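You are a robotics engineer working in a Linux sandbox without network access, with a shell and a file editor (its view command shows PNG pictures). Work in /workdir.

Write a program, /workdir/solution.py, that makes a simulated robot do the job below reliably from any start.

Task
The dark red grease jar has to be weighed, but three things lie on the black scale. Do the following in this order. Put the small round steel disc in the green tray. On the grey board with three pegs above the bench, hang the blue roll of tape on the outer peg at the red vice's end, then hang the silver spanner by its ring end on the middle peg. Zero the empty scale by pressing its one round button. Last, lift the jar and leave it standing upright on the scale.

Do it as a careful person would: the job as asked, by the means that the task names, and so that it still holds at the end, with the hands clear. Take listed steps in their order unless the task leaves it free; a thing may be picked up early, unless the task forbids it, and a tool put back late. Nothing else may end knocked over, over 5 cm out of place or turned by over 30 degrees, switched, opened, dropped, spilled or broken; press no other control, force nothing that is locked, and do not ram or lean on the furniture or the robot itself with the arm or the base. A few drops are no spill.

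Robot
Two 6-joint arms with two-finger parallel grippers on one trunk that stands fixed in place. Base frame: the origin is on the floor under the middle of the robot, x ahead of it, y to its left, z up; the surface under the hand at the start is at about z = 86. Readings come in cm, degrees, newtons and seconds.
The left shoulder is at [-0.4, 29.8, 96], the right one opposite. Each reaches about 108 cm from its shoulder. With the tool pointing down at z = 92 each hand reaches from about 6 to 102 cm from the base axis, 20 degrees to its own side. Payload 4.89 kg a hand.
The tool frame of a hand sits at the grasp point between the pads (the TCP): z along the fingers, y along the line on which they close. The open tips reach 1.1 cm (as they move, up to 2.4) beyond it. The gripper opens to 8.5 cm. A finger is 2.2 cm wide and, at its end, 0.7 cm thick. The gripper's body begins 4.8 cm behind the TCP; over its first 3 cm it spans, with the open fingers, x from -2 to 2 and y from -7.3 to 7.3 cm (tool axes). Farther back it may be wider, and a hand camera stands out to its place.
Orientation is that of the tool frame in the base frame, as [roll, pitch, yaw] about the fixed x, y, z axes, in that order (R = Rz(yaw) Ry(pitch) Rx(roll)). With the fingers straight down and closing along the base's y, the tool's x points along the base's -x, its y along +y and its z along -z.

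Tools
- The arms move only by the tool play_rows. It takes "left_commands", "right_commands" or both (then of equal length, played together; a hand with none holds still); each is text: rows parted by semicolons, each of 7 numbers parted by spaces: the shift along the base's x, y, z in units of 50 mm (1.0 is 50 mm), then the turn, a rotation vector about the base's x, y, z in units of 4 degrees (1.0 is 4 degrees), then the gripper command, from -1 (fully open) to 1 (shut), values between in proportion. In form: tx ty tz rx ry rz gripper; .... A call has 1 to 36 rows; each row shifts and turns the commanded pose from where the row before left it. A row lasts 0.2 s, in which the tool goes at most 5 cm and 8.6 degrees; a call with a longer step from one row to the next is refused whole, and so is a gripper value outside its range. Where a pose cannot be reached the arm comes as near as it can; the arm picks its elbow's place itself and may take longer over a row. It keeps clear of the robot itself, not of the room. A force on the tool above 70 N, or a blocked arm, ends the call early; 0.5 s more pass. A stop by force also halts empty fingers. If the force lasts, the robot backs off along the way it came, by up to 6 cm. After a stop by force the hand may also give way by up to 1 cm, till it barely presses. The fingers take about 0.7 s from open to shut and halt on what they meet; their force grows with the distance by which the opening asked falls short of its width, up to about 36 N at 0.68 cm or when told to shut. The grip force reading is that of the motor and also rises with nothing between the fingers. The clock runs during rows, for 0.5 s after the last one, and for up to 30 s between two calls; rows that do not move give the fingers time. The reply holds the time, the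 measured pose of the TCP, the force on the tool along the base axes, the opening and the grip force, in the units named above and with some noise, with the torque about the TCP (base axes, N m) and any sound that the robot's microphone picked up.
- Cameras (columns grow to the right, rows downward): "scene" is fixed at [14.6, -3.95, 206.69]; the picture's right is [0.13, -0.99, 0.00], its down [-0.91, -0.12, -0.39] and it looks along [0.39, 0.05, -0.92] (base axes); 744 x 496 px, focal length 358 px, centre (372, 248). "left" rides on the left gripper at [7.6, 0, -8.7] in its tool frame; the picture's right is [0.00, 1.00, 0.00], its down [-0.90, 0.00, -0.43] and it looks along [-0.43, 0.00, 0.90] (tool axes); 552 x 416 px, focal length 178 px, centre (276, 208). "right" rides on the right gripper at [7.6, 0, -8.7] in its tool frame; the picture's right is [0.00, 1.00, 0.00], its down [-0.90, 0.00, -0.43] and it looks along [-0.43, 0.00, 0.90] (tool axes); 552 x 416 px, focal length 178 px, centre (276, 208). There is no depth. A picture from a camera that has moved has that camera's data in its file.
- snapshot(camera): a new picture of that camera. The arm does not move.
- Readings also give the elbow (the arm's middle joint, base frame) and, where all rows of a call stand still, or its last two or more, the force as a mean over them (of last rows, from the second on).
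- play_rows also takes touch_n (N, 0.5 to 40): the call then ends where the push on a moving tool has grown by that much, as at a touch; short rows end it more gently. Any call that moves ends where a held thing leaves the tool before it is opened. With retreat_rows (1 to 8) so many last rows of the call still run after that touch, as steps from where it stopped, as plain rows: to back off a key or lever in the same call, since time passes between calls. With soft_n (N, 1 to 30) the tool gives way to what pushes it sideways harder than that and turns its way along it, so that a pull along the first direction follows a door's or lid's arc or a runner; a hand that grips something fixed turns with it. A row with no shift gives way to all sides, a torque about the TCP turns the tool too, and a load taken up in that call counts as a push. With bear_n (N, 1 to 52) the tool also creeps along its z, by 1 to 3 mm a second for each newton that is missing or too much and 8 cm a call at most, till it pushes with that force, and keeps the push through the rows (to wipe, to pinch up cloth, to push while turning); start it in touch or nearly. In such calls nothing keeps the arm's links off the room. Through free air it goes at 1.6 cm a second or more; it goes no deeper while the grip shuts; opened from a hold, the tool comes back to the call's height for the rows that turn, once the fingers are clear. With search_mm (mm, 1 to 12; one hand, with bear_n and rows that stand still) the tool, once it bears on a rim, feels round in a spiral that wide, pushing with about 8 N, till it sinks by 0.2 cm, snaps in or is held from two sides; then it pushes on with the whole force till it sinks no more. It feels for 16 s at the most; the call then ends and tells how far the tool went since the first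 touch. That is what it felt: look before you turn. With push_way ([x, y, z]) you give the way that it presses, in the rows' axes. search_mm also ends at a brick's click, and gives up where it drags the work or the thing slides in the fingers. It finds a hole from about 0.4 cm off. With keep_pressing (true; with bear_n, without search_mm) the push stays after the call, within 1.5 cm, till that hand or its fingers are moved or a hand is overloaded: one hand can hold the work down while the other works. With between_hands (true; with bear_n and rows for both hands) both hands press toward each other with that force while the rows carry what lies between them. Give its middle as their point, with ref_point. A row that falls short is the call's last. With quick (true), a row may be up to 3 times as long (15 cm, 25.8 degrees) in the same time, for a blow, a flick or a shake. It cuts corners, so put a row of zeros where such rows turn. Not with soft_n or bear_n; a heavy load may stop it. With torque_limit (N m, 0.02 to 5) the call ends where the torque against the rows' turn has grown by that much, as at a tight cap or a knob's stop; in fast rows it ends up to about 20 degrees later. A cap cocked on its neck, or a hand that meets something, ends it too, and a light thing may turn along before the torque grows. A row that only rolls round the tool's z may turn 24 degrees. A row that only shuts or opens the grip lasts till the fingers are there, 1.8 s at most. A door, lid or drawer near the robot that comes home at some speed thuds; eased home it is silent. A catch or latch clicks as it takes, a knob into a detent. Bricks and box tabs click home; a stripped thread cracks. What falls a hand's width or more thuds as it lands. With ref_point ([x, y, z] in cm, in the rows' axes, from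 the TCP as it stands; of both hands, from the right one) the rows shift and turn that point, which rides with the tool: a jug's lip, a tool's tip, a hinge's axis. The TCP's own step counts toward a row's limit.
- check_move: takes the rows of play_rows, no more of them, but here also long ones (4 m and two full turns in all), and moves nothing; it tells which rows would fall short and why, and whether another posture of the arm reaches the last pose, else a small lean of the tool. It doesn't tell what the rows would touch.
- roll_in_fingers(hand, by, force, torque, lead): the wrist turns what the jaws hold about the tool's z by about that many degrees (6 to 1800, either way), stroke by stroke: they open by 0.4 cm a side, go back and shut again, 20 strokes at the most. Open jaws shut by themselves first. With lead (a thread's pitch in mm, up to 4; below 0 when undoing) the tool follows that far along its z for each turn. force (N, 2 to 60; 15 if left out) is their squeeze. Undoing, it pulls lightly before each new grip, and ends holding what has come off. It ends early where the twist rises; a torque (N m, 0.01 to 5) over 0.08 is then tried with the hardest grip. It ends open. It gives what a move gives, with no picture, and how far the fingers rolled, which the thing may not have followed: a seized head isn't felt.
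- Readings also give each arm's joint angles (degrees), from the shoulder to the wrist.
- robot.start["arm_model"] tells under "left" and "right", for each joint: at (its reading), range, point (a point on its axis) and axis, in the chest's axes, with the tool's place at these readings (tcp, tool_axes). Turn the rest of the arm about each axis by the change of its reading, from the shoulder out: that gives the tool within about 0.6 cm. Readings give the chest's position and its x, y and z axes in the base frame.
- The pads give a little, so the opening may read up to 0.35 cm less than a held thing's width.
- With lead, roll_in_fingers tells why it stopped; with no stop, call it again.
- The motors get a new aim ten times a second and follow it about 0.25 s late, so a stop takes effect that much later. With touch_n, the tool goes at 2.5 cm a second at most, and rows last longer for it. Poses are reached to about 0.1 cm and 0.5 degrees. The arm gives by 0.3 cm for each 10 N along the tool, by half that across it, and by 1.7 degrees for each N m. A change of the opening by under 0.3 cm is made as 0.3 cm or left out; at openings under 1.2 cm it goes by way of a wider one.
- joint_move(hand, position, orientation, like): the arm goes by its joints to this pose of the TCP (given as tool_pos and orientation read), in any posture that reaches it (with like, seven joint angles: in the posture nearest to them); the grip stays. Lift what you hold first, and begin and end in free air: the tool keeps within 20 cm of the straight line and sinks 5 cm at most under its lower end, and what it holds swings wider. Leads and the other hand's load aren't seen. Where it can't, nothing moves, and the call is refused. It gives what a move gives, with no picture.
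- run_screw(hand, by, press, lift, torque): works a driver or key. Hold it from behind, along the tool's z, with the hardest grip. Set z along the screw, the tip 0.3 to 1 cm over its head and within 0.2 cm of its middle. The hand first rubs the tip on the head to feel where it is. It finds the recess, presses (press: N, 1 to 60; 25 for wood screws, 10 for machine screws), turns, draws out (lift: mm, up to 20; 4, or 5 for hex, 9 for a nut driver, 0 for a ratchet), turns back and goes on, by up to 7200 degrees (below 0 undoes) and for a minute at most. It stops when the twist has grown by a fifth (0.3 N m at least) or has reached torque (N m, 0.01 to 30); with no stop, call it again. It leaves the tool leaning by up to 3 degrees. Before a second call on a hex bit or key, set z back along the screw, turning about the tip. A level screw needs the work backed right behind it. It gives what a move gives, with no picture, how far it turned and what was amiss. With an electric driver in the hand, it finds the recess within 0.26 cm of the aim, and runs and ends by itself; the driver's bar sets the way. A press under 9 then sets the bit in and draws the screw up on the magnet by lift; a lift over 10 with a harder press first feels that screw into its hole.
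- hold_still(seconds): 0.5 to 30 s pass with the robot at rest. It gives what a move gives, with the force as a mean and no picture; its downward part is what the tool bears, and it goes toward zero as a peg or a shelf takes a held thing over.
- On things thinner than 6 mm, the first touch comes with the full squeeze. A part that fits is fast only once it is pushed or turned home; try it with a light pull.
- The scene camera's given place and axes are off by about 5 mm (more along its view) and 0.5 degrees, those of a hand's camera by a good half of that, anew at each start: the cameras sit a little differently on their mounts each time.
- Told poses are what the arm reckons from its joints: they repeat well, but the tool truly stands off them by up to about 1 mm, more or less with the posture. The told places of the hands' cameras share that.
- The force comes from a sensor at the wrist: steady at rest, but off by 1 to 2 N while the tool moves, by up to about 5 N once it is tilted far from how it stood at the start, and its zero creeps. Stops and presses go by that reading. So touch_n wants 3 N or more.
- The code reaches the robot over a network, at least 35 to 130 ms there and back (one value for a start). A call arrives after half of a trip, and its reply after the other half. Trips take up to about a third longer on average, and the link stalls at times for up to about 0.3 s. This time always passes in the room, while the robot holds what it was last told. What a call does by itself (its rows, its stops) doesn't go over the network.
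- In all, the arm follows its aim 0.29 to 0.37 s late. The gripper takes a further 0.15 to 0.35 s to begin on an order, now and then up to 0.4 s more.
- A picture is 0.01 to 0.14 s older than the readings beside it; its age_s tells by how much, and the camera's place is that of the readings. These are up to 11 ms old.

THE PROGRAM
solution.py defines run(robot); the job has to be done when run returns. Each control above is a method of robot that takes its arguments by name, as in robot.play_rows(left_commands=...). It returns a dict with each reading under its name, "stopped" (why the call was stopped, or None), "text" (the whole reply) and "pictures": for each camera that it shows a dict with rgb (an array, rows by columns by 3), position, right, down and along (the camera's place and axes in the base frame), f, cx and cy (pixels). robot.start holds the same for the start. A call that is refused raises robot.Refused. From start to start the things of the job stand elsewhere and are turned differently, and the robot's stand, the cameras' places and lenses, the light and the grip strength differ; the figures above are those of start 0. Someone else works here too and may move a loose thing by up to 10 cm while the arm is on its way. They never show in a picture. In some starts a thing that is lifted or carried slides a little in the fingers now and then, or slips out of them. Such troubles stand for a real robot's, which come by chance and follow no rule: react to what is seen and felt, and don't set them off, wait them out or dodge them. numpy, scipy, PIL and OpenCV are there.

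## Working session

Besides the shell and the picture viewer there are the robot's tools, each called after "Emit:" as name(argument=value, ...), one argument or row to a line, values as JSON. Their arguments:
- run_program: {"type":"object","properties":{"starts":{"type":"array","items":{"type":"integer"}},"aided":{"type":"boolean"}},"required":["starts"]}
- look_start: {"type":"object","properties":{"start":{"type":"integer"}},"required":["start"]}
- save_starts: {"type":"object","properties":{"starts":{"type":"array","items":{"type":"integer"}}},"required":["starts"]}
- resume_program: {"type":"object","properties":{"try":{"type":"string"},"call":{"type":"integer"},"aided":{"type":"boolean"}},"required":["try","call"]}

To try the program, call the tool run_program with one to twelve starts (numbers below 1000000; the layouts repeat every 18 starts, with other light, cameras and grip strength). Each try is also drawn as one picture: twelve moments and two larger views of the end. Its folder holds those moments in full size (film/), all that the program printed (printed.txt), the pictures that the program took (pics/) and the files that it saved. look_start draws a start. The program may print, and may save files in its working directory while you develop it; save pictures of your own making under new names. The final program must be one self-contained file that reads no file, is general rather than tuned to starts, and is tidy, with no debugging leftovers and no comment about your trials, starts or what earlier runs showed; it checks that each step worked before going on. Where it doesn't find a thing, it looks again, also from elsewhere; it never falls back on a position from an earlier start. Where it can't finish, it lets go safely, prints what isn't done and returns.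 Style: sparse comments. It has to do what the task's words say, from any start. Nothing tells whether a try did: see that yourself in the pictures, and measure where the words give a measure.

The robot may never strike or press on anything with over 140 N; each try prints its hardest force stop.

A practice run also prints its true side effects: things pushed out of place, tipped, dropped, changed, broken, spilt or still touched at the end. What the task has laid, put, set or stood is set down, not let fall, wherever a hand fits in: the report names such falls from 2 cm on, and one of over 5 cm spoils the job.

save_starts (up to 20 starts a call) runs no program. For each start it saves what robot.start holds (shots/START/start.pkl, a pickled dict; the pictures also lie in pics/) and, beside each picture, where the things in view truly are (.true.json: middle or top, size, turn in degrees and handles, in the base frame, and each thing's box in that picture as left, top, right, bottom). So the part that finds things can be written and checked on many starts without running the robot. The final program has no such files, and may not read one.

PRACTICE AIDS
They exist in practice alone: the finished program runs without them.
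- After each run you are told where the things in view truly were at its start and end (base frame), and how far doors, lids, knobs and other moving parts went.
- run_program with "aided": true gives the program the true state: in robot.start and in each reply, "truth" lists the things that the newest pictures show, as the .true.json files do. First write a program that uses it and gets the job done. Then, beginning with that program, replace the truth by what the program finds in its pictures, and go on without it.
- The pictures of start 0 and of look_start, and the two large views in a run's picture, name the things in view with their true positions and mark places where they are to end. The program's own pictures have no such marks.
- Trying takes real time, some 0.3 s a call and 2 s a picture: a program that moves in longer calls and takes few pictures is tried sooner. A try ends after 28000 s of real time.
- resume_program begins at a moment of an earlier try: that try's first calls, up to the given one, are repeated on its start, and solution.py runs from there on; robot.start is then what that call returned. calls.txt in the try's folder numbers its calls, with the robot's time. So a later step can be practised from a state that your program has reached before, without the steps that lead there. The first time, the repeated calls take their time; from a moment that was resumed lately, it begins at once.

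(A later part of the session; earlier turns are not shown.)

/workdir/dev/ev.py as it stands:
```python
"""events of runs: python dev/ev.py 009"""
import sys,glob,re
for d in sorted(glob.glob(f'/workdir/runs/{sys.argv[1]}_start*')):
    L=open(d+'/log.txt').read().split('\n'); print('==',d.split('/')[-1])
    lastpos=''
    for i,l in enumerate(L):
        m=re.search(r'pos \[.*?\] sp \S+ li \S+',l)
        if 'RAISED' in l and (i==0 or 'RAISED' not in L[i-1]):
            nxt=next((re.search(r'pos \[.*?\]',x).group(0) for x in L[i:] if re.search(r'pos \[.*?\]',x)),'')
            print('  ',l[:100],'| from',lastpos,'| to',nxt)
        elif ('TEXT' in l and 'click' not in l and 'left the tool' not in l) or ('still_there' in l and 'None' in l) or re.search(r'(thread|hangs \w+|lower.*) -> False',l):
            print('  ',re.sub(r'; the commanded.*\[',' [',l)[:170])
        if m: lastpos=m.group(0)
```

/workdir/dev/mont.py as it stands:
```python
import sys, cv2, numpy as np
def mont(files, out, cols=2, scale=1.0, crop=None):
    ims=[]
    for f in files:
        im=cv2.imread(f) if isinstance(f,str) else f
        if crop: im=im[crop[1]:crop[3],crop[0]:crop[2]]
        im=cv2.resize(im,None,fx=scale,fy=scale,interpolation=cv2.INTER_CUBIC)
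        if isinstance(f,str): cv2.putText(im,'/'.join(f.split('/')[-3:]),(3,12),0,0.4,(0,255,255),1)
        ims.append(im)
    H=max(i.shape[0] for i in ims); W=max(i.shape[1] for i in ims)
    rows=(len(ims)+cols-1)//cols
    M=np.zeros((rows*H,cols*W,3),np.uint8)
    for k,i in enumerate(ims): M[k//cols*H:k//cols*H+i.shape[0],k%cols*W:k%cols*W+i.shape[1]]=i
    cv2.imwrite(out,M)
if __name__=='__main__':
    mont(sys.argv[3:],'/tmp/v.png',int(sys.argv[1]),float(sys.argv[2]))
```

Emit:
run_program(
  starts=[51,52,53,54,55,56,57,58,59,60,61,62],
)

```text
start 51: the program ran to its end; ended at 319 s after 211 calls; force stops 0; side effects: none; picture: runs/021_start51/film.png
truly, at the start (base frame, cm): steel setting disc middle [48.7, -17.0, 88.3], turned 13.0 degrees; green pass tray middle [92.2, -7.6, 87.5], turned 165.0 degrees; insulating tape middle [43.8, -6.2, 88.7], turned -85.0 degrees; right peg top [93.0, -12.0, 132.3], turned -90.0 degrees; spanner middle [53.9, -10.0, 88.2], turned -90.0 degrees; middle peg top [93.0, 4.0, 132.3], turned -90.0 degrees; parts scale tare button middle [39.0, -15.5, 87.9], slid to -0.0 (shut 0.0, open 0.2); grease jar middle [47.8, 19.1, 93.5], turned 176.0 degrees; parts scale pan top [49.4, -10.0, 87.8], turned -90.0 degrees
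truly, at the end (base frame, cm): steel setting disc middle [91.7, -7.7, 86.9], turned 15.0 degrees; green pass tray middle [92.2, -7.6, 87.5], turned 165.0 degrees; insulating tape middle [92.4, -12.0, 130.6], turned 89.0 degrees; right peg top [93.0, -12.0, 132.3], turned -90.0 degrees; spanner middle [91.3, 3.8, 124.1], turned -131.0 degrees; middle peg top [93.0, 4.0, 132.3], turned -90.0 degrees; parts scale tare button middle [39.0, -15.5, 87.9], slid to -0.0 (shut 0.0, open 0.2); grease jar middle [49.4, -10.0, 95.3], turned 171.0 degrees; parts scale pan top [49.4, -10.0, 87.8], turned -90.0 degrees
truly, parts that move: parts scale tare button slides from 0 (shut) to 2 (open) mm: -0 at the start, -0 to 1.3 on the way, -0 at the end; gauge plunger slides from 0 (shut) to 40 (open) mm: -0 at the start, -0 to -0 on the way, -0 at the end; hand valve lever turns from -20 (shut) to 20 (open) degrees: -20 at the start, -20 to -20 on the way, -20 at the end; throttle knob turns from -90 (shut) to 90 (open) degrees: 90 at the start, 90 to 90 on the way, 90 at the end; test cylinder rod slides from 0 (shut) to 60 (open) mm: 0 at the start, 0 to 0 on the way, 0 at the end; vice jaw slides from 0 (shut) to 80 (open) mm: -0 at the start, -0 to -0 on the way, -0 at the end; vice screw bar turns from 0 (shut) to 200 (open) degrees: -0 at the start, -0 to -0 on the way, -0 at the end; blue release sleeve slides from 0 (shut) to 5 (open) mm: -0 at the start, -0 to -0 on the way, -0 at the end
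Trying again: the jar slipped out of the fingers.
Trying again: the jar has moved.
Done.
sim 319 s, cpu 10 s

start 52: the program ran to its end; ended at 284 s after 183 calls; force stops 0; side effects: none; picture: runs/021_start52/film.png
truly, at the start (base frame, cm): steel setting disc middle [33.1, -16.5, 88.3], turned 127.0 degrees; green pass tray middle [75.2, -21.9, 87.5], turned 30.0 degrees; insulating tape middle [35.0, -6.1, 88.7], turned 156.0 degrees; right peg top [93.0, -17.0, 132.3], turned -90.0 degrees; spanner middle [44.3, -11.7, 88.2], turned -90.0 degrees; middle peg top [93.0, -1.0, 132.3], turned -90.0 degrees; parts scale tare button middle [29.4, -17.2, 87.9], slid to -0.0 (shut 0.0, open 0.2); grease jar middle [34.0, 16.8, 93.5], turned -91.0 degrees; parts scale pan top [39.8, -11.7, 87.8], turned -90.0 degrees
truly, at the end (base frame, cm): steel setting disc middle [75.1, -21.6, 86.9], turned 108.0 degrees; green pass tray middle [75.2, -21.9, 87.5], turned 30.0 degrees; insulating tape middle [92.6, -17.0, 130.6], turned -86.0 degrees; right peg top [93.0, -17.0, 132.3], turned -90.0 degrees; spanner middle [91.7, -0.9, 124.1], turned 155.0 degrees; middle peg top [93.0, -1.0, 132.3], turned -90.0 degrees; parts scale tare button middle [29.4, -17.2, 87.9], slid to -0.0 (shut 0.0, open 0.2); grease jar middle [39.6, -11.4, 95.3], turned -91.0 degrees; parts scale pan top [39.8, -11.7, 87.8], turned -90.0 degrees
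truly, parts that move: parts scale tare button slides from 0 (shut) to 2 (open) mm: -0 at the start, -0 to 1.3 on the way, -0 at the end; gauge plunger slides from 0 (shut) to 40 (open) mm: -0 at the start, -0 to -0 on the way, -0 at the end; hand valve lever turns from -20 (shut) to 20 (open) degrees: -20 at the start, -20 to -20 on the way, -20 at the end; throttle knob turns from -90 (shut) to 90 (open) degrees: 90 at the start, 90 to 90 on the way, 90 at the end; test cylinder rod slides from 0 (shut) to 60 (open) mm: 0 at the start, 0 to 0 on the way, 0 at the end; vice jaw slides from 0 (shut) to 80 (open) mm: -0 at the start, -0 to -0 on the way, -0 at the end; vice screw bar turns from 0 (shut) to 200 (open) degrees: -0 at the start, -0 to -0 on the way, -0 at the end
Done.
sim 284 s, cpu 9 s

start 53: the program ran to its end; ended at 312 s after 210 calls; force stops 0; side effects: none; picture: runs/021_start53/film.png
truly, at the start (base frame, cm): steel setting disc middle [36.4, -14.0, 88.3], turned -90.0 degrees; green pass tray middle [76.6, -14.8, 87.5], turned 10.0 degrees; insulating tape middle [36.3, -7.3, 88.7], turned -174.0 degrees; right peg top [98.0, -12.0, 132.3], turned -90.0 degrees; spanner middle [46.9, -10.9, 88.2], turned -83.0 degrees; middle peg top [98.0, 4.0, 132.3], turned -90.0 degrees; parts scale tare button middle [29.5, -15.5, 87.9], slid to -0.0 (shut 0.0, open 0.2); grease jar middle [43.7, 15.0, 93.5], turned 75.0 degrees; parts scale pan top [39.9, -10.0, 87.8], turned -90.0 degrees
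truly, at the end (base frame, cm): steel setting disc middle [76.5, -14.6, 86.9], turned -130.0 degrees; green pass tray middle [76.6, -14.8, 87.5], turned 10.0 degrees; insulating tape middle [97.6, -12.1, 130.6], turned 81.0 degrees; right peg top [98.0, -12.0, 132.3], turned -90.0 degrees; spanner middle [96.3, 4.0, 124.1], turned 156.0 degrees; middle peg top [98.0, 4.0, 132.3], turned -90.0 degrees; parts scale tare button middle [29.5, -15.5, 87.9], slid to -0.0 (shut 0.0, open 0.2); grease jar middle [39.6, -9.8, 95.3], turned 76.0 degrees; parts scale pan top [39.9, -10.0, 87.8], turned -90.0 degrees
truly, parts that move: parts scale tare button slides from 0 (shut) to 2 (open) mm: -0 at the start, -0 to 1.4 on the way, -0 at the end; gauge plunger slides from 0 (shut) to 40 (open) mm: -0 at the start, -0 to -0 on the way, -0 at the end; hand valve lever turns from -20 (shut) to 20 (open) degrees: -20 at the start, -20 to -20 on the way, -20 at the end; throttle knob turns from -90 (shut) to 90 (open) degrees: 90 at the start, 90 to 90 on the way, 90 at the end; test cylinder rod slides from 0 (shut) to 60 (open) mm: 0 at the start, 0 to 0 on the way, 0 at the end; vice jaw slides from 0 (shut) to 80 (open) mm: -0 at the start, -0 to -0 on the way, -0 at the end; vice screw bar turns from 0 (shut) to 200 (open) degrees: -0 at the start, -0 to -0 on the way, -0 at the end
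Trying again: the disc slipped out of the fingers.
Trying again: the hand met something over the disc.
Done.
sim 312 s, cpu 10 s

start 54: the program ran to its end; ended at 294 s after 189 calls; force stops 0; side effects: none; picture: runs/021_start54/film.png
truly, at the start (base frame, cm): steel setting disc middle [30.3, -12.7, 88.3], turned -120.0 degrees; green pass tray middle [72.7, -18.7, 87.5], turned -151.0 degrees; insulating tape middle [29.1, -4.2, 88.7], turned 166.0 degrees; right peg top [93.0, -12.0, 132.3], turned -90.0 degrees; spanner middle [40.4, -9.2, 88.2], turned -108.0 degrees; middle peg top [93.0, 4.0, 132.3], turned -90.0 degrees; parts scale tare button middle [26.1, -15.5, 87.9], slid to -0.0 (shut 0.0, open 0.2); grease jar middle [24.5, 13.9, 93.5], turned -13.0 degrees; parts scale pan top [36.5, -10.0, 87.8], turned -90.0 degrees
truly, at the end (base frame, cm): steel setting disc middle [72.4, -19.1, 86.9], turned -39.0 degrees; green pass tray middle [72.7, -18.7, 87.5], turned -151.0 degrees; insulating tape middle [92.9, -12.1, 130.6], turned -88.0 degrees; right peg top [93.0, -12.0, 132.3], turned -90.0 degrees; spanner middle [91.9, 4.0, 124.1], turned 169.0 degrees; middle peg top [93.0, 4.0, 132.3], turned -90.0 degrees; parts scale tare button middle [26.1, -15.5, 87.9], slid to -0.0 (shut 0.0, open 0.2); grease jar middle [36.6, -10.9, 95.3], turned -13.0 degrees; parts scale pan top [36.5, -10.0, 87.8], turned -90.0 degrees
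truly, parts that move: parts scale tare button slides from 0 (shut) to 2 (open) mm: -0 at the start, -0 to 1.3 on the way, -0 at the end; gauge plunger slides from 0 (shut) to 40 (open) mm: -0 at the start, -0 to -0 on the way, -0 at the end; hand valve lever turns from -20 (shut) to 20 (open) degrees: -20 at the start, -20 to -20 on the way, -20 at the end; throttle knob turns from -90 (shut) to 90 (open) degrees: 90 at the start, 90 to 90 on the way, 90 at the end; test cylinder rod slides from 0 (shut) to 60 (open) mm: 0 at the start, 0 to 0 on the way, 0 at the end; vice jaw slides from 0 (shut) to 80 (open) mm: -0 at the start, -0 to -0 on the way, -0 at the end; vice screw bar turns from 0 (shut) to 200 (open) degrees: -0 at the start, -0 to -0 on the way, -0 at the end
Trying again: the disc has moved.
Done.
sim 294 s, cpu 9 s

start 55: the program ran to its end; ended at 286 s after 179 calls; force stops 0; side effects: none; picture: runs/021_start55/film.png
truly, at the start (base frame, cm): steel setting disc middle [39.5, -7.2, 88.3], turned 180.0 degrees; green pass tray middle [64.6, -18.9, 87.5], turned 165.0 degrees; insulating tape middle [41.3, -0.5, 88.7], turned -90.0 degrees; right peg top [98.0, -12.0, 132.3], turned -90.0 degrees; spanner middle [51.3, -3.0, 88.2], turned -79.0 degrees; middle peg top [98.0, 4.0, 132.3], turned -90.0 degrees; parts scale tare button middle [34.4, -10.0, 87.9], slid to -0.0 (shut 0.0, open 0.2); grease jar middle [44.5, 17.6, 93.5], turned 152.0 degrees; parts scale pan top [44.8, -4.5, 87.8], turned -90.0 degrees
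truly, at the end (base frame, cm): steel setting disc middle [64.8, -19.0, 86.9], turned 111.0 degrees; green pass tray middle [64.6, -18.9, 87.5], turned 165.0 degrees; insulating tape middle [97.6, -12.0, 130.6], turned 90.0 degrees; right peg top [98.0, -12.0, 132.3], turned -90.0 degrees; spanner middle [96.2, 3.8, 124.1], turned -124.0 degrees; middle peg top [98.0, 4.0, 132.3], turned -90.0 degrees; parts scale tare button middle [34.4, -10.0, 87.9], slid to -0.0 (shut 0.0, open 0.2); grease jar middle [44.6, -4.5, 95.3], turned 152.0 degrees; parts scale pan top [44.8, -4.5, 87.8], turned -90.0 degrees
truly, parts that move: parts scale tare button slides from 0 (shut) to 2 (open) mm: -0 at the start, -0 to 1.4 on the way, -0 at the end; gauge plunger slides from 0 (shut) to 40 (open) mm: -0 at the start, -0 to -0 on the way, -0 at the end; hand valve lever turns from -20 (shut) to 20 (open) degrees: -20 at the start, -20 to -20 on the way, -20 at the end; throttle knob turns from -90 (shut) to 90 (open) degrees: 90 at the start, 90 to 90 on the way, 90 at the end; test cylinder rod slides from 0 (shut) to 60 (open) mm: 0 at the start, 0 to 0 on the way, 0 at the end; vice jaw slides from 0 (shut) to 80 (open) mm: -0 at the start, -0 to -0 on the way, -0 at the end; vice screw bar turns from 0 (shut) to 200 (open) degrees: -0 at the start, -0 to -0 on the way, -0 at the end
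Done.
sim 286 s, cpu 9 s

start 56: the program ran to its end; ended at 290 s after 180 calls; force stops 0; side effects: none; picture: runs/021_start56/film.png
truly, at the start (base frame, cm): steel setting disc middle [27.1, -12.9, 88.3], turned 27.0 degrees; green pass tray middle [61.1, -10.7, 87.5], turned 78.0 degrees; insulating tape middle [27.2, -5.3, 88.7], turned -27.0 degrees; right peg top [93.0, -12.0, 132.3], turned -90.0 degrees; spanner middle [36.8, -10.0, 88.2], turned -90.0 degrees; middle peg top [93.0, 4.0, 132.3], turned -90.0 degrees; parts scale tare button middle [21.9, -15.5, 87.9], slid to -0.0 (shut 0.0, open 0.2); grease jar middle [48.6, 11.1, 93.5], turned 132.0 degrees; parts scale pan top [32.3, -10.0, 87.8], turned -90.0 degrees
truly, at the end (base frame, cm): steel setting disc middle [61.0, -10.6, 86.9], turned 56.0 degrees; green pass tray middle [61.1, -10.7, 87.5], turned 78.0 degrees; insulating tape middle [92.7, -12.0, 130.6], turned 91.0 degrees; right peg top [93.0, -12.0, 132.3], turned -90.0 degrees; spanner middle [91.7, 4.0, 124.1], turned 163.0 degrees; middle peg top [93.0, 4.0, 132.3], turned -90.0 degrees; parts scale tare button middle [21.9, -15.5, 87.9], slid to -0.0 (shut 0.0, open 0.2); grease jar middle [32.1, -9.7, 95.3], turned 132.0 degrees; parts scale pan top [32.3, -10.0, 87.8], turned -90.0 degrees
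truly, parts that move: parts scale tare button slides from 0 (shut) to 2 (open) mm: -0 at the start, -0 to 1.4 on the way, -0 at the end; gauge plunger slides from 0 (shut) to 40 (open) mm: -0 at the start, -0 to -0 on the way, -0 at the end; hand valve lever turns from -20 (shut) to 20 (open) degrees: -20 at the start, -20 to -20 on the way, -20 at the end; throttle knob turns from -90 (shut) to 90 (open) degrees: 90 at the start, 90 to 90 on the way, 90 at the end; test cylinder rod slides from 0 (shut) to 60 (open) mm: 0 at the start, 0 to 0 on the way, 0 at the end; vice jaw slides from 0 (shut) to 80 (open) mm: -0 at the start, -0 to -0 on the way, -0 at the end; vice screw bar turns from 0 (shut) to 200 (open) degrees: -0 at the start, -0 to -0 on the way, -0 at the end
Done.
sim 290 s, cpu 9 s

start 57: the program ran to its end; ended at 284 s after 182 calls; force stops 0; side effects: none; picture: runs/021_start57/film.png
truly, at the start (base frame, cm): steel setting disc middle [38.0, -9.7, 88.3], turned 10.0 degrees; green pass tray middle [73.1, -18.9, 87.5], turned 77.0 degrees; insulating tape middle [32.4, -0.9, 88.7], turned 85.0 degrees; right peg top [93.0, -12.0, 132.3], turned -90.0 degrees; spanner middle [44.3, -4.5, 88.2], turned -90.0 degrees; middle peg top [93.0, 4.0, 132.3], turned -90.0 degrees; parts scale tare button middle [29.4, -10.0, 87.9], slid to -0.0 (shut 0.0, open 0.2); grease jar middle [35.6, 17.8, 93.5], turned 76.0 degrees; parts scale pan top [39.8, -4.5, 87.8], turned -90.0 degrees
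truly, at the end (base frame, cm): steel setting disc middle [73.0, -19.1, 86.9], turned -37.0 degrees; green pass tray middle [73.1, -18.9, 87.5], turned 77.0 degrees; insulating tape middle [92.3, -12.0, 130.6], turned -90.0 degrees; right peg top [93.0, -12.0, 132.3], turned -90.0 degrees; spanner middle [91.6, 4.0, 124.1], turned 156.0 degrees; middle peg top [93.0, 4.0, 132.3], turned -90.0 degrees; parts scale tare button middle [29.4, -10.0, 87.9], slid to -0.0 (shut 0.0, open 0.2); grease jar middle [39.6, -4.8, 95.3], turned 77.0 degrees; parts scale pan top [39.8, -4.5, 87.8], turned -90.0 degrees
truly, parts that move: parts scale tare button slides from 0 (shut) to 2 (open) mm: -0 at the start, -0 to 1.5 on the way, -0 at the end; gauge plunger slides from 0 (shut) to 40 (open) mm: -0 at the start, -0 to -0 on the way, -0 at the end; hand valve lever turns from -20 (shut) to 20 (open) degrees: -20 at the start, -20 to -20 on the way, -20 at the end; throttle knob turns from -90 (shut) to 90 (open) degrees: 90 at the start, 90 to 90 on the way, 90 at the end; test cylinder rod slides from 0 (shut) to 60 (open) mm: 0 at the start, 0 to 0 on the way, 0 at the end; vice jaw slides from 0 (shut) to 80 (open) mm: -0 at the start, -0 to -0 on the way, -0 at the end; vice screw bar turns from 0 (shut) to 200 (open) degrees: -0 at the start, -0 to -0 on the way, -0 at the end
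Done.
sim 284 s, cpu 9 s

start 58: the program ran to its end; ended at 334 s after 214 calls; force stops 0; side effects: none; picture: runs/021_start58/film.png
truly, at the start (base frame, cm): steel setting disc middle [38.5, -13.5, 88.3], turned -2.0 degrees; green pass tray middle [83.3, -20.1, 87.5], turned -103.0 degrees; insulating tape middle [38.2, -4.3, 88.7], turned -8.0 degrees; right peg top [93.0, -12.0, 132.3], turned -90.0 degrees; spanner middle [48.0, -10.0, 88.2], turned -90.0 degrees; middle peg top [93.0, 4.0, 132.3], turned -90.0 degrees; parts scale tare button middle [33.1, -15.5, 87.9], slid to -0.0 (shut 0.0, open 0.2); grease jar middle [37.9, 7.5, 93.5], turned 0.0 degrees; parts scale pan top [43.5, -10.0, 87.8], turned -90.0 degrees
truly, at the end (base frame, cm): steel setting disc middle [82.4, -20.4, 86.9], turned -135.0 degrees; green pass tray middle [83.3, -20.1, 87.5], turned -103.0 degrees; insulating tape middle [92.5, -12.0, 130.6], turned -91.0 degrees; right peg top [93.0, -12.0, 132.3], turned -90.0 degrees; spanner middle [91.3, 3.8, 124.1], turned -127.0 degrees; middle peg top [93.0, 4.0, 132.3], turned -90.0 degrees; parts scale tare button middle [33.1, -15.5, 87.9], slid to -0.0 (shut 0.0, open 0.2); grease jar middle [43.2, -10.4, 95.3], turned 0.0 degrees; parts scale pan top [43.5, -10.0, 87.8], turned -90.0 degrees
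truly, parts that move: parts scale tare button slides from 0 (shut) to 2 (open) mm: -0 at the start, -0 to 1.4 on the way, -0 at the end; gauge plunger slides from 0 (shut) to 40 (open) mm: -0 at the start, -0 to -0 on the way, -0 at the end; hand valve lever turns from -20 (shut) to 20 (open) degrees: -20 at the start, -20 to -20 on the way, -20 at the end; throttle knob turns from -90 (shut) to 90 (open) degrees: 90 at the start, 90 to 90 on the way, 90 at the end; test cylinder rod slides from 0 (shut) to 60 (open) mm: 0 at the start, 0 to 0 on the way, 0 at the end; red air valve lever turns from 90 (shut) to 0 (open) degrees: 0 at the start, 0 to 0 on the way, 0 at the end; vice jaw slides from 0 (shut) to 80 (open) mm: -0 at the start, -0 to -0 on the way, -0 at the end; vice screw bar turns from 0 (shut) to 200 (open) degrees: -0 at the start, -0 to -0 on the way, -0 at the end
Trying again: the disc has moved.
Trying again: the disc slipped out of the fingers.
Done.
sim 334 s, cpu 10 s

start 59: the program ran to its end; ended at 286 s after 183 calls; force stops 0; side effects: none; picture: runs/021_start59/film.png
truly, at the start (base frame, cm): steel setting disc middle [30.7, -19.4, 88.3], turned -22.0 degrees; green pass tray middle [62.8, -17.0, 87.5], turned -108.0 degrees; insulating tape middle [29.3, -10.7, 88.7], turned 95.0 degrees; right peg top [98.0, -17.0, 132.3], turned -90.0 degrees; spanner middle [42.6, -13.5, 88.2], turned 76.0 degrees; middle peg top [98.0, -1.0, 132.3], turned -90.0 degrees; parts scale tare button middle [26.7, -20.5, 87.9], slid to -0.0 (shut 0.0, open 0.2); grease jar middle [52.5, 5.5, 93.5], turned -28.0 degrees; parts scale pan top [37.1, -15.0, 87.8], turned -90.0 degrees
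truly, at the end (base frame, cm): steel setting disc middle [62.9, -16.9, 86.9], turned -2.0 degrees; green pass tray middle [62.8, -17.0, 87.5], turned -108.0 degrees; insulating tape middle [97.4, -17.0, 130.6], turned -91.0 degrees; right peg top [98.0, -17.0, 132.3], turned -90.0 degrees; spanner middle [96.5, -0.9, 124.1], turned 154.0 degrees; middle peg top [98.0, -1.0, 132.3], turned -90.0 degrees; parts scale tare button middle [26.7, -20.5, 87.9], slid to -0.0 (shut 0.0, open 0.2); grease jar middle [37.1, -15.3, 95.3], turned -28.0 degrees; parts scale pan top [37.1, -15.0, 87.8], turned -90.0 degrees
truly, parts that move: parts scale tare button slides from 0 (shut) to 2 (open) mm: -0 at the start, -0 to 1.7 on the way, -0 at the end; gauge plunger slides from 0 (shut) to 40 (open) mm: -0 at the start, -0 to -0 on the way, -0 at the end; hand valve lever turns from -20 (shut) to 20 (open) degrees: -20 at the start, -20 to -20 on the way, -20 at the end; throttle knob turns from -90 (shut) to 90 (open) degrees: 90 at the start, 90 to 90 on the way, 90 at the end; test cylinder rod slides from 0 (shut) to 60 (open) mm: 0 at the start, 0 to 0 on the way, 0 at the end; red air valve lever turns from 90 (shut) to 0 (open) degrees: 0 at the start, 0 to 0 on the way, 0 at the end; vice jaw slides from 0 (shut) to 80 (open) mm: -0 at the start, -0 to -0 on the way, -0 at the end; vice screw bar turns from 0 (shut) to 200 (open) degrees: -0 at the start, -0 to -0 on the way, -0 at the end
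Done.
sim 286 s, cpu 9 s

start 60: the program ran to its end; ended at 289 s after 180 calls; force stops 0; side effects: none; picture: runs/021_start60/film.png
truly, at the start (base frame, cm): steel setting disc middle [32.6, -16.1, 88.3], turned 34.0 degrees; green pass tray middle [63.6, -13.5, 87.5], turned -8.0 degrees; insulating tape middle [30.9, -8.6, 88.7], turned -19.0 degrees; right peg top [93.0, -12.0, 132.3], turned -90.0 degrees; spanner middle [38.9, -10.0, 88.2], turned -90.0 degrees; middle peg top [93.0, 4.0, 132.3], turned -90.0 degrees; parts scale tare button middle [24.0, -15.5, 87.9], slid to -0.0 (shut 0.0, open 0.2); grease jar middle [53.6, 7.7, 93.5], turned 0.0 degrees; parts scale pan top [34.4, -10.0, 87.8], turned -90.0 degrees
truly, at the end (base frame, cm): steel setting disc middle [63.6, -13.6, 86.9], turned -26.0 degrees; green pass tray middle [63.6, -13.5, 87.5], turned -8.0 degrees; insulating tape middle [92.3, -12.1, 130.6], turned 91.0 degrees; right peg top [93.0, -12.0, 132.3], turned -90.0 degrees; spanner middle [91.6, 4.0, 124.1], turned 158.0 degrees; middle peg top [93.0, 4.0, 132.3], turned -90.0 degrees; parts scale tare button middle [24.0, -15.5, 87.9], slid to -0.0 (shut 0.0, open 0.2); grease jar middle [34.3, -9.9, 95.3], turned 0.0 degrees; parts scale pan top [34.4, -10.0, 87.8], turned -90.0 degrees
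truly, parts that move: parts scale tare button slides from 0 (shut) to 2 (open) mm: -0 at the start, -0 to 1.4 on the way, -0 at the end; gauge plunger slides from 0 (shut) to 40 (open) mm: -0 at the start, -0 to -0 on the way, -0 at the end; hand valve lever turns from -20 (shut) to 20 (open) degrees: -20 at the start, -20 to -20 on the way, -20 at the end; throttle knob turns from -90 (shut) to 90 (open) degrees: 90 at the start, 90 to 90 on the way, 90 at the end; test cylinder rod slides from 0 (shut) to 60 (open) mm: 0 at the start, 0 to 0 on the way, 0 at the end; red air valve lever turns from 90 (shut) to 0 (open) degrees: 0 at the start, 0 to 0 on the way, 0 at the end; vice jaw slides from 0 (shut) to 80 (open) mm: -0 at the start, -0 to -0 on the way, -0 at the end; vice screw bar turns from 0 (shut) to 200 (open) degrees: -0 at the start, -0 to -0 on the way, -0 at the end
Done.
sim 289 s, cpu 9 s

start 61: the program ran to its end; ended at 321 s after 211 calls; force stops 0; side effects: none; picture: runs/021_start61/film.png
truly, at the start (base frame, cm): steel setting disc middle [31.4, -17.8, 88.3], turned -159.0 degrees; green pass tray middle [57.4, -17.4, 87.5], turned 133.0 degrees; insulating tape middle [30.6, -11.0, 88.7], turned -90.0 degrees; right peg top [93.0, -17.0, 132.3], turned -90.0 degrees; spanner middle [39.1, -16.5, 88.2], turned 103.0 degrees; middle peg top [93.0, -1.0, 132.3], turned -90.0 degrees; parts scale tare button middle [23.7, -20.5, 87.9], slid to -0.0 (shut 0.0, open 0.2); grease jar middle [37.0, 1.0, 93.5], turned 82.0 degrees; parts scale pan top [34.1, -15.0, 87.8], turned -90.0 degrees
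truly, at the end (base frame, cm): steel setting disc middle [57.2, -17.4, 86.9], turned -84.0 degrees; green pass tray middle [57.4, -17.4, 87.5], turned 133.0 degrees; insulating tape middle [92.4, -17.0, 130.6], turned 89.0 degrees; right peg top [93.0, -17.0, 132.3], turned -90.0 degrees; spanner middle [91.4, -1.2, 124.1], turned -128.0 degrees; middle peg top [93.0, -1.0, 132.3], turned -90.0 degrees; parts scale tare button middle [23.7, -20.5, 87.9], slid to -0.0 (shut 0.0, open 0.2); grease jar middle [34.0, -14.8, 95.3], turned 82.0 degrees; parts scale pan top [34.1, -15.0, 87.8], turned -90.0 degrees
truly, parts that move: parts scale tare button slides from 0 (shut) to 2 (open) mm: -0 at the start, -0 to 1.6 on the way, -0 at the end; gauge plunger slides from 0 (shut) to 40 (open) mm: -0 at the start, -0 to -0 on the way, -0 at the end; hand valve lever turns from -20 (shut) to 20 (open) degrees: -20 at the start, -20 to -20 on the way, -20 at the end; throttle knob turns from -90 (shut) to 90 (open) degrees: 90 at the start, 90 to 90 on the way, 90 at the end; test cylinder rod slides from 0 (shut) to 60 (open) mm: 0 at the start, 0 to 0 on the way, 0 at the end; vice jaw slides from 0 (shut) to 80 (open) mm: -0 at the start, -0 to -0 on the way, -0 at the end; vice screw bar turns from 0 (shut) to 200 (open) degrees: -0 at the start, -0 to -0 on the way, -0 at the end
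Trying again: the hand met something over the disc.
Trying again: the hand met something over the disc.
Trying again: the hand met something over the disc.
Done.
sim 321 s, cpu 9 s

start 62: the program ran to its end; ended at 296 s after 195 calls; force stops 0; side effects: none; picture: runs/021_start62/film.png
truly, at the start (base frame, cm): steel setting disc middle [54.9, -14.1, 88.3], turned -12.0 degrees; green pass tray middle [92.5, -11.8, 87.5], turned -110.0 degrees; insulating tape middle [52.5, -4.3, 88.7], turned -16.0 degrees; right peg top [98.0, -12.0, 132.3], turned -90.0 degrees; spanner middle [64.1, -10.0, 88.2], turned -90.0 degrees; middle peg top [98.0, 4.0, 132.3], turned -90.0 degrees; parts scale tare button middle [49.2, -15.5, 87.9], slid to -0.0 (shut 0.0, open 0.2); grease jar middle [51.1, 15.2, 93.5], turned -14.0 degrees; parts scale pan top [59.6, -10.0, 87.8], turned -90.0 degrees
truly, at the end (base frame, cm): steel setting disc middle [92.0, -11.7, 86.9], turned -14.0 degrees; green pass tray middle [92.5, -11.8, 87.5], turned -110.0 degrees; insulating tape middle [97.7, -12.1, 130.6], turned 92.0 degrees; right peg top [98.0, -12.0, 132.3], turned -90.0 degrees; spanner middle [96.2, 4.0, 124.1], turned 156.0 degrees; middle peg top [98.0, 4.0, 132.3], turned -90.0 degrees; parts scale tare button middle [49.2, -15.5, 87.9], slid to -0.0 (shut 0.0, open 0.2); grease jar middle [59.3, -9.6, 95.3], turned -14.0 degrees; parts scale pan top [59.6, -10.0, 87.8], turned -90.0 degrees
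truly, parts that move: parts scale tare button slides from 0 (shut) to 2 (open) mm: -0 at the start, -0 to 1.6 on the way, -0 at the end; gauge plunger slides from 0 (shut) to 40 (open) mm: -0 at the start, -0 to -0 on the way, -0 at the end; hand valve lever turns from -20 (shut) to 20 (open) degrees: -20 at the start, -20 to -20 on the way, -20 at the end; throttle knob turns from -90 (shut) to 90 (open) degrees: 90 at the start, 90 to 90 on the way, 90 at the end; test cylinder rod slides from 0 (shut) to 60 (open) mm: 0 at the start, 0 to 0 on the way, 0 at the end; vice jaw slides from 0 (shut) to 80 (open) mm: -0 at the start, -0 to -0 on the way, -0 at the end; vice screw bar turns from 0 (shut) to 200 (open) degrees: -0 at the start, -0 to -0 on the way, -0 at the end
Trying again: the jar has moved.
Done.
sim 296 s, cpu 9 s
```

```bash
cd /workdir; python dev/ev.py 021; sed -n 25,110p runs/021_start61/log.txt | cut -c1-170
```

```text
== 021_start51
   172 270.6 move RAISED Slip('the jar slipped out of the fingers') | from pos [48.05 19.17 101.75] sp 0 li 0 | to pos [48.03 19.21 105.41]
   184 283.1 still_there jar -> None 
   184 283.1 grasp RAISED Setback('the jar has moved') | from pos [47.64 19.46 104.24] sp 0 li 0 | to pos [47.64 19.45 109.24]
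== 021_start52
== 021_start53
    41  55.6 move RAISED Slip('the disc slipped out of the fingers') | from pos [36.36 -13.89 90.24] sp 0 li -0 | to pos [36.36 -13.92 93.26]
    53  68.7 grasp RAISED Setback('the hand met something over the disc') | from pos [36.32 -13.65 91.21] sp 0 li 0 | to pos [36.38 -13.68 96.20]
   162 237.1 TEXT None ['right hand out of reach, approached as far as the arm can: row 2 (row 2: joint 3 at its end (1 is at the shoulder); short by 0.3 cm and 0.0 degrees)
== 021_start54
    34  47.6 still_there disc -> None 
    34  47.6 grasp RAISED Setback('the disc has moved') | from pos [29.48 -12.56 95.42] sp 0 li 0 | to pos [29.37 -12.60 100.39]
== 021_start55
   133 210.0 TEXT None ['right hand out of reach, approached as far as the arm can: row 1 (row 1: joint 3 at its end (1 is at the shoulder); short by 0.3 cm and 0.0 degrees)
== 021_start56
== 021_start57
== 021_start58
    36  51.6 still_there disc -> None 
    36  51.6 grasp RAISED Setback('the disc has moved') | from pos [38.52 -13.88 91.94] sp 0 li 0 | to pos [38.53 -13.87 96.95]
    55  78.0 move RAISED Slip('the disc slipped out of the fingers') | from pos [33.17 -10.37 106.29] sp 0 li 0 | to pos [62.28 -15.94 106.24]
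== 021_start59
== 021_start60
== 021_start61
    37  52.1 grasp RAISED Setback('the hand met something over the disc') | from pos [31.37 -17.61 91.17] sp 0 li 0 | to pos [31.39 -17.59 96.16]
    48  64.7 grasp RAISED Setback('the hand met something over the disc') | from pos [31.39 -17.57 91.21] sp 0 li 0 | to pos [31.34 -17.59 96.25]
    59  76.9 grasp RAISED Setback('the hand met something over the disc') | from pos [31.38 -17.51 91.21] sp 0 li 0 | to pos [31.31 -17.56 96.21]
== 021_start62
   139 210.0 TEXT None ['right hand out of reach, approached as far as the arm can: row 2 (row 2: joint 3 at its end (1 is at the shoulder); short by 0.3 cm and 0.0 degrees)
   170 259.3 still_there jar -> None 
   170 259.3 grasp RAISED Setback('the jar has moved') | from pos [50.63 15.33 104.29] sp 0 li 0 | to pos [50.62 15.35 109.26]
 19  26.2 move [72.74 -22.67 126.74] -> False pos [72.74 -22.66 126.68] sp 173 li 62 F [1.3 0.5 0.3] op 8.51
 20  28.2 move [58.74 -24 118.00] -> False pos [58.75 -23.99 118.04] sp 173 li 25 F [1.  0.6 0.1] op 8.51
 21  28.2 PIC 7 right
 22  30.8 move [58.74 8 118.00] -> False pos [58.72 8.01 117.94] sp 173 li 25 F [ 0.6  0.3 -0.1] op 8.51
 23  30.8 PIC 8 right
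 23  30.8 note scale [0.64 (32.32 -15.04) -0.29 86.00] -> None 
 23  30.8 note tray [0.80 (56.97 -17.14) 132.99 86.00] -> None 
 23  30.8 note jar [0.60 (36.83 0.69) 0 86.00] -> None 
 24  37.7 move [32.32 -15.04 99.97] -> False pos [39.92 -15.02 123.23] sp 0 li 0 F [-0.1  0.1  0.1] op 8.51
 25  39.6 move [32.32 -15.04 86.00] -> False pos [39.96 -15.09 109.35] sp 0 li 0 F [-0.3  0.1  0.3] op 8.51
 26  39.6 PIC 9 right
 26  39.6 spot scale -> [0.70 (32.26 -14.78) -0.28 86.00] 
 26  39.6 note scale [0.70 (32.26 -14.78) -0.28 86.00] -> None 
 27  40.9 move [32.26 -14.78 92.05] -> False pos [39.84 -14.73 109.37] sp 0 li 0 F [ 0.1 -0.1  0.3] op 8.51
 28  42.3 move [32.26 -14.78 86.00] -> False pos [39.90 -14.77 103.30] sp 0 li 0 F [ 0.2 -0.1  0.4] op 8.51
 29  42.3 PIC 10 right
 29  42.3 spot disc -> [0.91 (31.54 -17.49) 0 87.80] 
 29  42.3 note disc [0.91 (31.54 -17.49) 0 87.80] -> None 
 30  42.3 PIC 11 scene
 30  42.3 spot jar -> [0.72 (37.12 1.09) 0 86.00] 
 30  42.3 spot jar -> [0.81 (37.53 0.71) 0 86.00] 
 30  42.3 spot tray -> [0.78 (57.00 -17.08) 132.17 86.00] 
 30  42.3 spot tray -> [0.86 (57.99 -17.37) 132.22 86.00] 
 30  42.3 stance [31.54 -17.49 87.90] -> [0 0] 
 31  44.3 set_opening 4.80 -> None pos [39.90 -14.77 103.31] sp -0 li -0 F [ 0.2 -0.1  0.4] op 4.79
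 32  45.6 move [31.54 -17.49 101.22] -> False pos [31.51 -17.54 103.28] sp 0 li 0 F [0.2 0.3 0.2] op 4.79
 33  47.2 move [31.54 -17.49 93.30] -> False pos [31.53 -17.51 95.44] sp 0 li 0 F [0.  0.  0.1] op 4.79
 34  47.2 PIC 12 right
 34  47.2 still_there disc -> [0.97 (31.40 -17.56) 0 87.80] 
 34  47.2 note disc [0.97 (31.40 -17.56) 0 87.80] -> None 
 35  50.5 move [31.40 -17.56 89.80] t6 -> False pos [31.44 -17.50 91.82] sp 0 li 0 F [0.3 0.2 0.3] op 4.79
 36  50.5 PIC 13 right
 36  50.5 still_there disc -> [0.95 (31.38 -17.58) 0 87.80] 
 36  50.5 note disc [0.95 (31.38 -17.58) 0 87.80] -> None 
 37  52.1 move [31.38 -17.58 88.50] t6 -> True pos [31.37 -17.61 91.17] sp 0 li 0 F [0.3 0.1 0.7] op 4.85
 37  52.1 grasp RAISED Setback('the hand met something over the disc')
 38  53.7 move [31.37 -17.61 96.17] -> False pos [31.39 -17.59 96.16] sp 0 li 0 F [ 0.1  0.  -0.2] op 4.85
 39  55.3 move [23.79 -17.61 86.00] -> False pos [31.38 -17.59 103.29] sp 0 li 0 F [-0.2  0.3 -0.2] op 4.85
 40  56.5 move [31.38 -17.58 86.00] -> False pos [39.00 -17.57 103.30] sp 0 li 0 F [-0.1  0.2 -0.3] op 4.79
 41  56.5 PIC 14 right
 41  56.5 spot disc -> [0.96 (31.56 -17.55) 0 87.80] 
 41  56.5 note disc [0.96 (31.56 -17.55) 0 87.80] -> None 
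 42  56.5 PIC 15 scene
 42  56.5 spot jar -> [0.56 (37.16 1.05) 0 86.00] 
 42  56.5 spot jar -> [0.81 (37.53 0.70) 0 86.00] 
 42  56.5 spot tray -> [0.63 (56.99 -17.20) 132.58 86.00] 
 42  56.5 spot tray -> [0.86 (57.99 -17.37) 132.20 86.00] 
 42  56.5 stance [31.56 -17.55 87.90] -> [0 0] 
 42  56.5 set_opening 4.80 -> None pos [39.00 -17.57 103.30] sp 0 li 0 F [-0.1  0.2 -0.3] op 4.79
 43  58.1 move [31.56 -17.55 101.21] -> False pos [31.60 -17.50 103.32] sp 0 li 0 F [ 0.   0.  -0.1] op 4.79
 44  59.6 move [31.56 -17.55 93.30] -> False pos [31.50 -17.61 95.40] sp 0 li 0 F [ 0.  -0.2  0.3] op 4.79
 45  59.6 PIC 16 right
 45  59.6 still_there disc -> [0.95 (31.37 -17.57) 0 87.80] 
 45  59.6 note disc [0.95 (31.37 -17.57) 0 87.80] -> None 
 46  62.9 move [31.37 -17.57 89.80] t6 -> False pos [31.39 -17.51 91.90] sp 0 li 0 F [0.  0.5 0.1] op 4.79
 47  62.9 PIC 17 right
 47  62.9 still_there disc -> [0.97 (31.36 -17.59) 0 87.80] 
 47  62.9 note disc [0.97 (31.36 -17.59) 0 87.80] -> None 
 48  64.7 move [31.36 -17.59 88.50] t6 -> True pos [31.39 -17.57 91.21] sp 0 li 0 F [ 0.2 -0.2  0.7] op 4.85
 48  64.7 grasp RAISED Setback('the hand met something over the disc')
 49  66.2 move [31.39 -17.57 96.21] -> False pos [31.34 -17.59 96.25] sp 0 li 0 F [-0.3  0.2 -0.1] op 4.85
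 50  67.8 move [23.71 -17.64 86.00] -> False pos [31.27 -17.68 103.29] sp 0 li 0 F [0.2 0.2 0.1] op 4.85
 51  69.0 move [31.36 -17.59 86.00] -> False pos [39.06 -17.55 103.23] sp 0 li 0 F [0. 0. 0.] op 4.79
 52  69.0 PIC 18 right
 52  69.0 spot disc -> [0.96 (31.54 -17.54) 0 87.80] 
 52  69.0 note disc [0.96 (31.54 -17.54) 0 87.80] -> None 
 53  69.0 PIC 19 scene
 53  69.0 spot jar -> [0.56 (37.12 1.12) 0 86.00] 
 53  69.0 spot jar -> [0.81 (37.53 0.71) 0 86.00] 
 53  69.0 spot tray -> [0.63 (57.06 -17.18) 131.93 86.00] 
 53  69.0 spot tray -> [0.86 (57.99 -17.37) 132.23 86.00] 
 53  69.0 stance [31.54 -17.54 87.90] -> [0 0] 
 53  69.0 set_opening 4.80 -> None pos [39.06 -17.55 103.23] sp 0 li 0 F [0. 0. 0.] op 4.79
 54  70.5 move [31.54 -17.54 101.14] -> False pos [31.53 -17.53 103.26] sp 0 li 0 F [-0.1 -0.4  0.2] op 4.79
 55  72.1 move [31.54 -17.54 93.30] -> False pos [31.54 -17.55 95.45] sp 0 li 0 F [0.2 0.  0. ] op 4.79
 56  72.1 PIC 20 right
 56  72.1 still_there disc -> [0.97 (31.42 -17.56) 0 87.80] 
 56  72.1 note disc [0.97 (31.42 -17.56) 0 87.80] -> None 
 57  75.3 move [31.42 -17.56 89.80] t6 -> False pos [31.43 -17.56 91.78] sp 0 li 0 F [-0.1  0.4  0.3] op 4.79
 58  75.3 PIC 21 right
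 58  75.3 still_there disc -> [0.97 (31.36 -17.57) 0 87.80] 
 58  75.3 note disc [0.97 (31.36 -17.57) 0 87.80] -> None 
 59  76.9 move [31.36 -17.57 88.50] t6 -> True pos [31.38 -17.51 91.21] sp 0 li 0 F [0.1 0.1 0.9] op 4.85
 59  76.9 grasp RAISED Setback('the hand met something over the disc')
 60  78.5 move [31.38 -17.51 96.21] -> False pos [31.31 -17.56 96.21] sp 0 li 0 F [ 0.1  0.1 -0.4] op 4.85
 61  80.1 move [23.68 -17.57 86.00] -> False pos [31.32 -17.54 103.31] sp 0 li 0 F [-0.1  0.5 -0.4] op 4.85
```

```bash
cd /workdir; sed -n 110,140p runs/021_start61/log.txt | cut -c1-170; cat dev/pics.py; echo; sed -n 50,105p runs/021_start53/log.txt | cut -c1-150 | grep -v "spot jar\|spot tray"; sed -n 35,40p runs/021_start61/calls.txt | cut -c1-400
```

```text
 61  80.1 move [23.68 -17.57 86.00] -> False pos [31.32 -17.54 103.31] sp 0 li 0 F [-0.1  0.5 -0.4] op 4.85
 62  81.2 move [31.36 -17.57 86.00] -> False pos [39.03 -17.59 103.25] sp 0 li 0 F [-0.1  0.1 -0.2] op 4.79
 63  81.2 PIC 22 right
 63  81.2 spot disc -> [0.96 (31.54 -17.55) 0 87.80] 
 63  81.2 note disc [0.96 (31.54 -17.55) 0 87.80] -> None 
 64  81.2 PIC 23 scene
 64  81.2 spot jar -> [0.57 (37.12 1.05) 0 86.00] 
 64  81.2 spot jar -> [0.81 (37.53 0.71) 0 86.00] 
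 64  81.2 spot tray -> [0.64 (56.99 -17.24) 131.19 86.00] 
 64  81.2 spot tray -> [0.86 (57.99 -17.37) 132.23 86.00] 
 64  81.2 stance [31.54 -17.55 87.90] -> [0 0] 
 64  81.2 set_opening 4.80 -> None pos [39.03 -17.59 103.25] sp 0 li 0 F [-0.1  0.1 -0.2] op 4.79
 65  82.8 move [31.54 -17.55 101.16] -> False pos [31.48 -17.55 103.27] sp 0 li 0 F [0.4 0.2 0.3] op 4.79
 66  84.4 move [31.54 -17.55 93.30] -> False pos [31.55 -17.54 95.39] sp 0 li 0 F [-0.1  0.1  0. ] op 4.79
 67  84.4 PIC 24 right
 67  84.4 still_there disc -> [0.98 (31.37 -17.54) 0 87.80] 
 67  84.4 note disc [0.98 (31.37 -17.54) 0 87.80] -> None 
 68  87.6 move [31.37 -17.54 89.80] t6 -> False pos [31.47 -17.54 91.97] sp 0 li 0 F [0.3 0.2 0.5] op 4.79
 69  87.6 PIC 25 right
 69  87.6 still_there disc -> [0.93 (31.38 -17.57) 0 87.80] 
 69  87.6 note disc [0.93 (31.38 -17.57) 0 87.80] -> None 
 70  89.5 move [31.38 -17.57 88.50] t6 -> False pos [31.32 -17.56 90.54] sp 0 li 0 F [ 0.2 -0.1  0.7] op 4.79
 71  91.9 move [31.32 -17.56 88.94] t3 -> True pos [31.33 -17.54 89.92] sp 0 li 0 F [0.  0.2 0.7] op 4.79
 71  91.9 lower -0.10 1.60 -> True 
 72  92.9 move [31.33 -17.54 90.24] -> False pos [31.27 -17.63 90.21] sp 0 li 0 F [0.2 0.2 0.2] op 4.85
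 73  94.6 set_opening 0 -> None pos [31.30 -17.60 90.22] sp 0 li 0 F [0.  0.5 0.4] op 3.14
 73  94.6 grasp right disc -> None 
 74  96.2 move [31.30 -17.60 93.22] -> False pos [31.29 -17.58 93.21] sp 0 li 0 F [ 0.   0.2 -0.5] op 3.07
 74  96.2 stance [56.97 -17.14 86.40] -> [80 0] 
 75  97.6 move [31.29 -17.59 95.40] -> False pos [31.31 -17.57 97.79] sp 0 li 0 F [ 0.3 -0.1 -0.7] op 3.07
 76 100.7 move [56.97 -17.14 95.40] -> False pos [56.99 -17.14 97.59] sp 80 li 0 F [ 0.   0.2 -0.7] op 3.04
"""python dev/pics.py run n n n ... -> /tmp/a.png (PIC numbers of the log)"""
import sys,glob; sys.path.insert(0,'/workdir/dev')
from mont import mont
def files(run): return sorted(f for f in glob.glob(f'/workdir/runs/{run}/pics/*.png') if '/000_' not in f)
if __name__=='__main__':
    al=files(sys.argv[1]); ns=[int(a) for a in sys.argv[2:]]
    mont([al[n-1] for n in ns],'/tmp/a.png',3 if len(ns)>4 else 2, 0.8 if len(ns)>4 else 1)

 31  42.1 set_opening 4.80 -> None pos [45.10 -10.22 103.30] sp 0 li 0 F [-0.5  0.1  0.1] op 4.79
 32  43.4 move [36.20 -14.06 101.21] -> False pos [36.19 -14.07 103.29] sp 0 li 0 F [0.4 0.2 0.2] op 4.79
 33  44.9 move [36.20 -14.06 93.30] -> False pos [36.22 -14.06 95.40] sp 0 li 0 F [0.1 0.4 0.4] op 4.79
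 34  44.9 PIC 12 right
 34  44.9 still_there disc -> [0.90 (36.33 -14.01) 0 87.80] 
 34  44.9 note disc [0.90 (36.33 -14.01) 0 87.80] -> None 
 35  48.0 move [36.33 -14.01 89.80] t6 -> False pos [36.28 -14.06 91.98] sp 0 li 0 F [-0.3  0.3  0.2] op 4.79
 36  48.0 PIC 13 right
 36  48.0 still_there disc -> [0.86 (36.33 -13.97) 0 87.80] 
 36  48.0 note disc [0.86 (36.33 -13.97) 0 87.80] -> None 
 37  49.8 move [36.33 -13.97 88.50] t6 -> False pos [36.40 -13.89 90.55] sp 0 li 0 F [-0.3  0.1  0.1] op 4.79
 38  51.9 move [36.40 -13.89 88.95] t3 -> True pos [36.36 -13.93 89.91] sp 0 li 0 F [-0.2  0.5  1.1] op 4.83
 38  51.9 lower -0.10 1.60 -> True 
 39  52.8 move [36.36 -13.93 90.23] -> False pos [36.36 -13.90 90.24] sp 0 li 0 F [-0.3  0.3  0.1] op 4.83
 40  54.1 set_opening 0 -> None pos [36.36 -13.89 90.24] sp 0 li -0 F [-0.5  0.5  0.3] op 3.15
 40  54.1 grasp right disc -> None 
 41  55.6 TEXT stopped in row 4 (right hand): the held thing left the tool; the commanded pose is now the measured one []
 41  55.6 move RAISED Slip('the disc slipped out of the fingers')
 42  57.1 set_opening 4.80 -> None pos [36.36 -13.92 93.26] sp 0 li 0 F [-0.3  0.3  0. ] op 4.79
 43  58.6 move [36.36 -13.92 98.26] -> False pos [36.36 -13.90 98.27] sp 0 li 0 F [-0.2  0.  -0.2] op 4.79
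 44  59.9 move [28.76 -13.87 86.00] -> False pos [36.34 -13.91 103.30] sp 0 li 0 F [0.  0.1 0. ] op 4.79
 45  61.0 move [36.37 -13.95 86.00] -> False pos [43.99 -13.93 103.32] sp 0 li 0 F [-0.5  0.4  0.1] op 4.79
 46  61.0 PIC 14 right
 46  61.0 spot disc -> [0.92 (36.18 -13.71) 0 87.80] 
 46  61.0 note disc [0.92 (36.18 -13.71) 0 87.80] -> None 
 47  61.0 PIC 15 scene
 47  61.0 stance [36.18 -13.71 87.90] -> [0 0] 
 47  61.0 set_opening 4.80 -> None pos [43.99 -13.93 103.32] sp 0 li 0 F [-0.5  0.4  0.1] op 4.79
 48  62.5 move [36.18 -13.71 101.23] -> False pos [36.21 -13.70 103.32] sp 0 li 0 F [0.1 0.1 0.3] op 4.79
 49  63.9 move [36.18 -13.71 93.30] -> False pos [36.08 -13.71 95.40] sp 0 li 0 F [0.  0.  0.5] op 4.79
 50  63.9 PIC 16 right
 50  63.9 still_there disc -> [0.91 (36.33 -13.68) 0 87.80] 
 50  63.9 note disc [0.91 (36.33 -13.68) 0 87.80] -> None 
 51  67.1 move [36.33 -13.68 89.80] t6 -> False pos [36.31 -13.66 91.94] sp 0 li 0 F [-0.4  0.5  0.1] op 4.79
 52  67.1 PIC 17 right
 52  67.1 still_there disc -> [0.86 (36.32 -13.66) 0 87.80] 
 52  67.1 note disc [0.86 (36.32 -13.66) 0 87.80] -> None 
 53  68.7 move [36.32 -13.66 88.50] t6 -> True pos [36.32 -13.65 91.21] sp 0 li 0 F [-0.1  0.   0.9] op 4.79
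 53  68.7 grasp RAISED Setback('the hand met something over the disc')
 54  70.2 move [36.32 -13.65 96.21] -> False pos [36.38 -13.68 96.20] sp 0 li 0 F [-0.1  0.2 -0.2] op 4.79
 55  71.7 move [28.81 -13.78 86.00] -> False pos [36.36 -13.80 103.36] sp 0 li 0 F [-0.3  0.2 -0.4] op 4.79
 56  72.8 move [36.32 -13.66 86.00] -> False pos [43.98 -13.61 103.31] sp 0 li 0 F [-0.5  0.4 -0.1] op 4.79
 57  72.8 PIC 18 right
 57  72.8 spot disc -> [0.90 (36.20 -13.73) 0 87.80] 
 57  72.8 note disc [0.90 (36.20 -13.73) 0 87.80] -> None 
 58  72.8 PIC 19 scene
 58  72.8 stance [36.20 -13.73 87.90] -> [0 0] 
 58  72.8 set_opening 4.80 -> None pos [43.98 -13.61 103.31] sp 0 li 0 F [-0.5  0.4 -0.1] op 4.79
35 50.5 s play_rows
36 50.5 s snapshot
37 52.1 s play_rows
38 53.7 s play_rows
39 55.3 s play_rows
40 56.5 s play_rows
```

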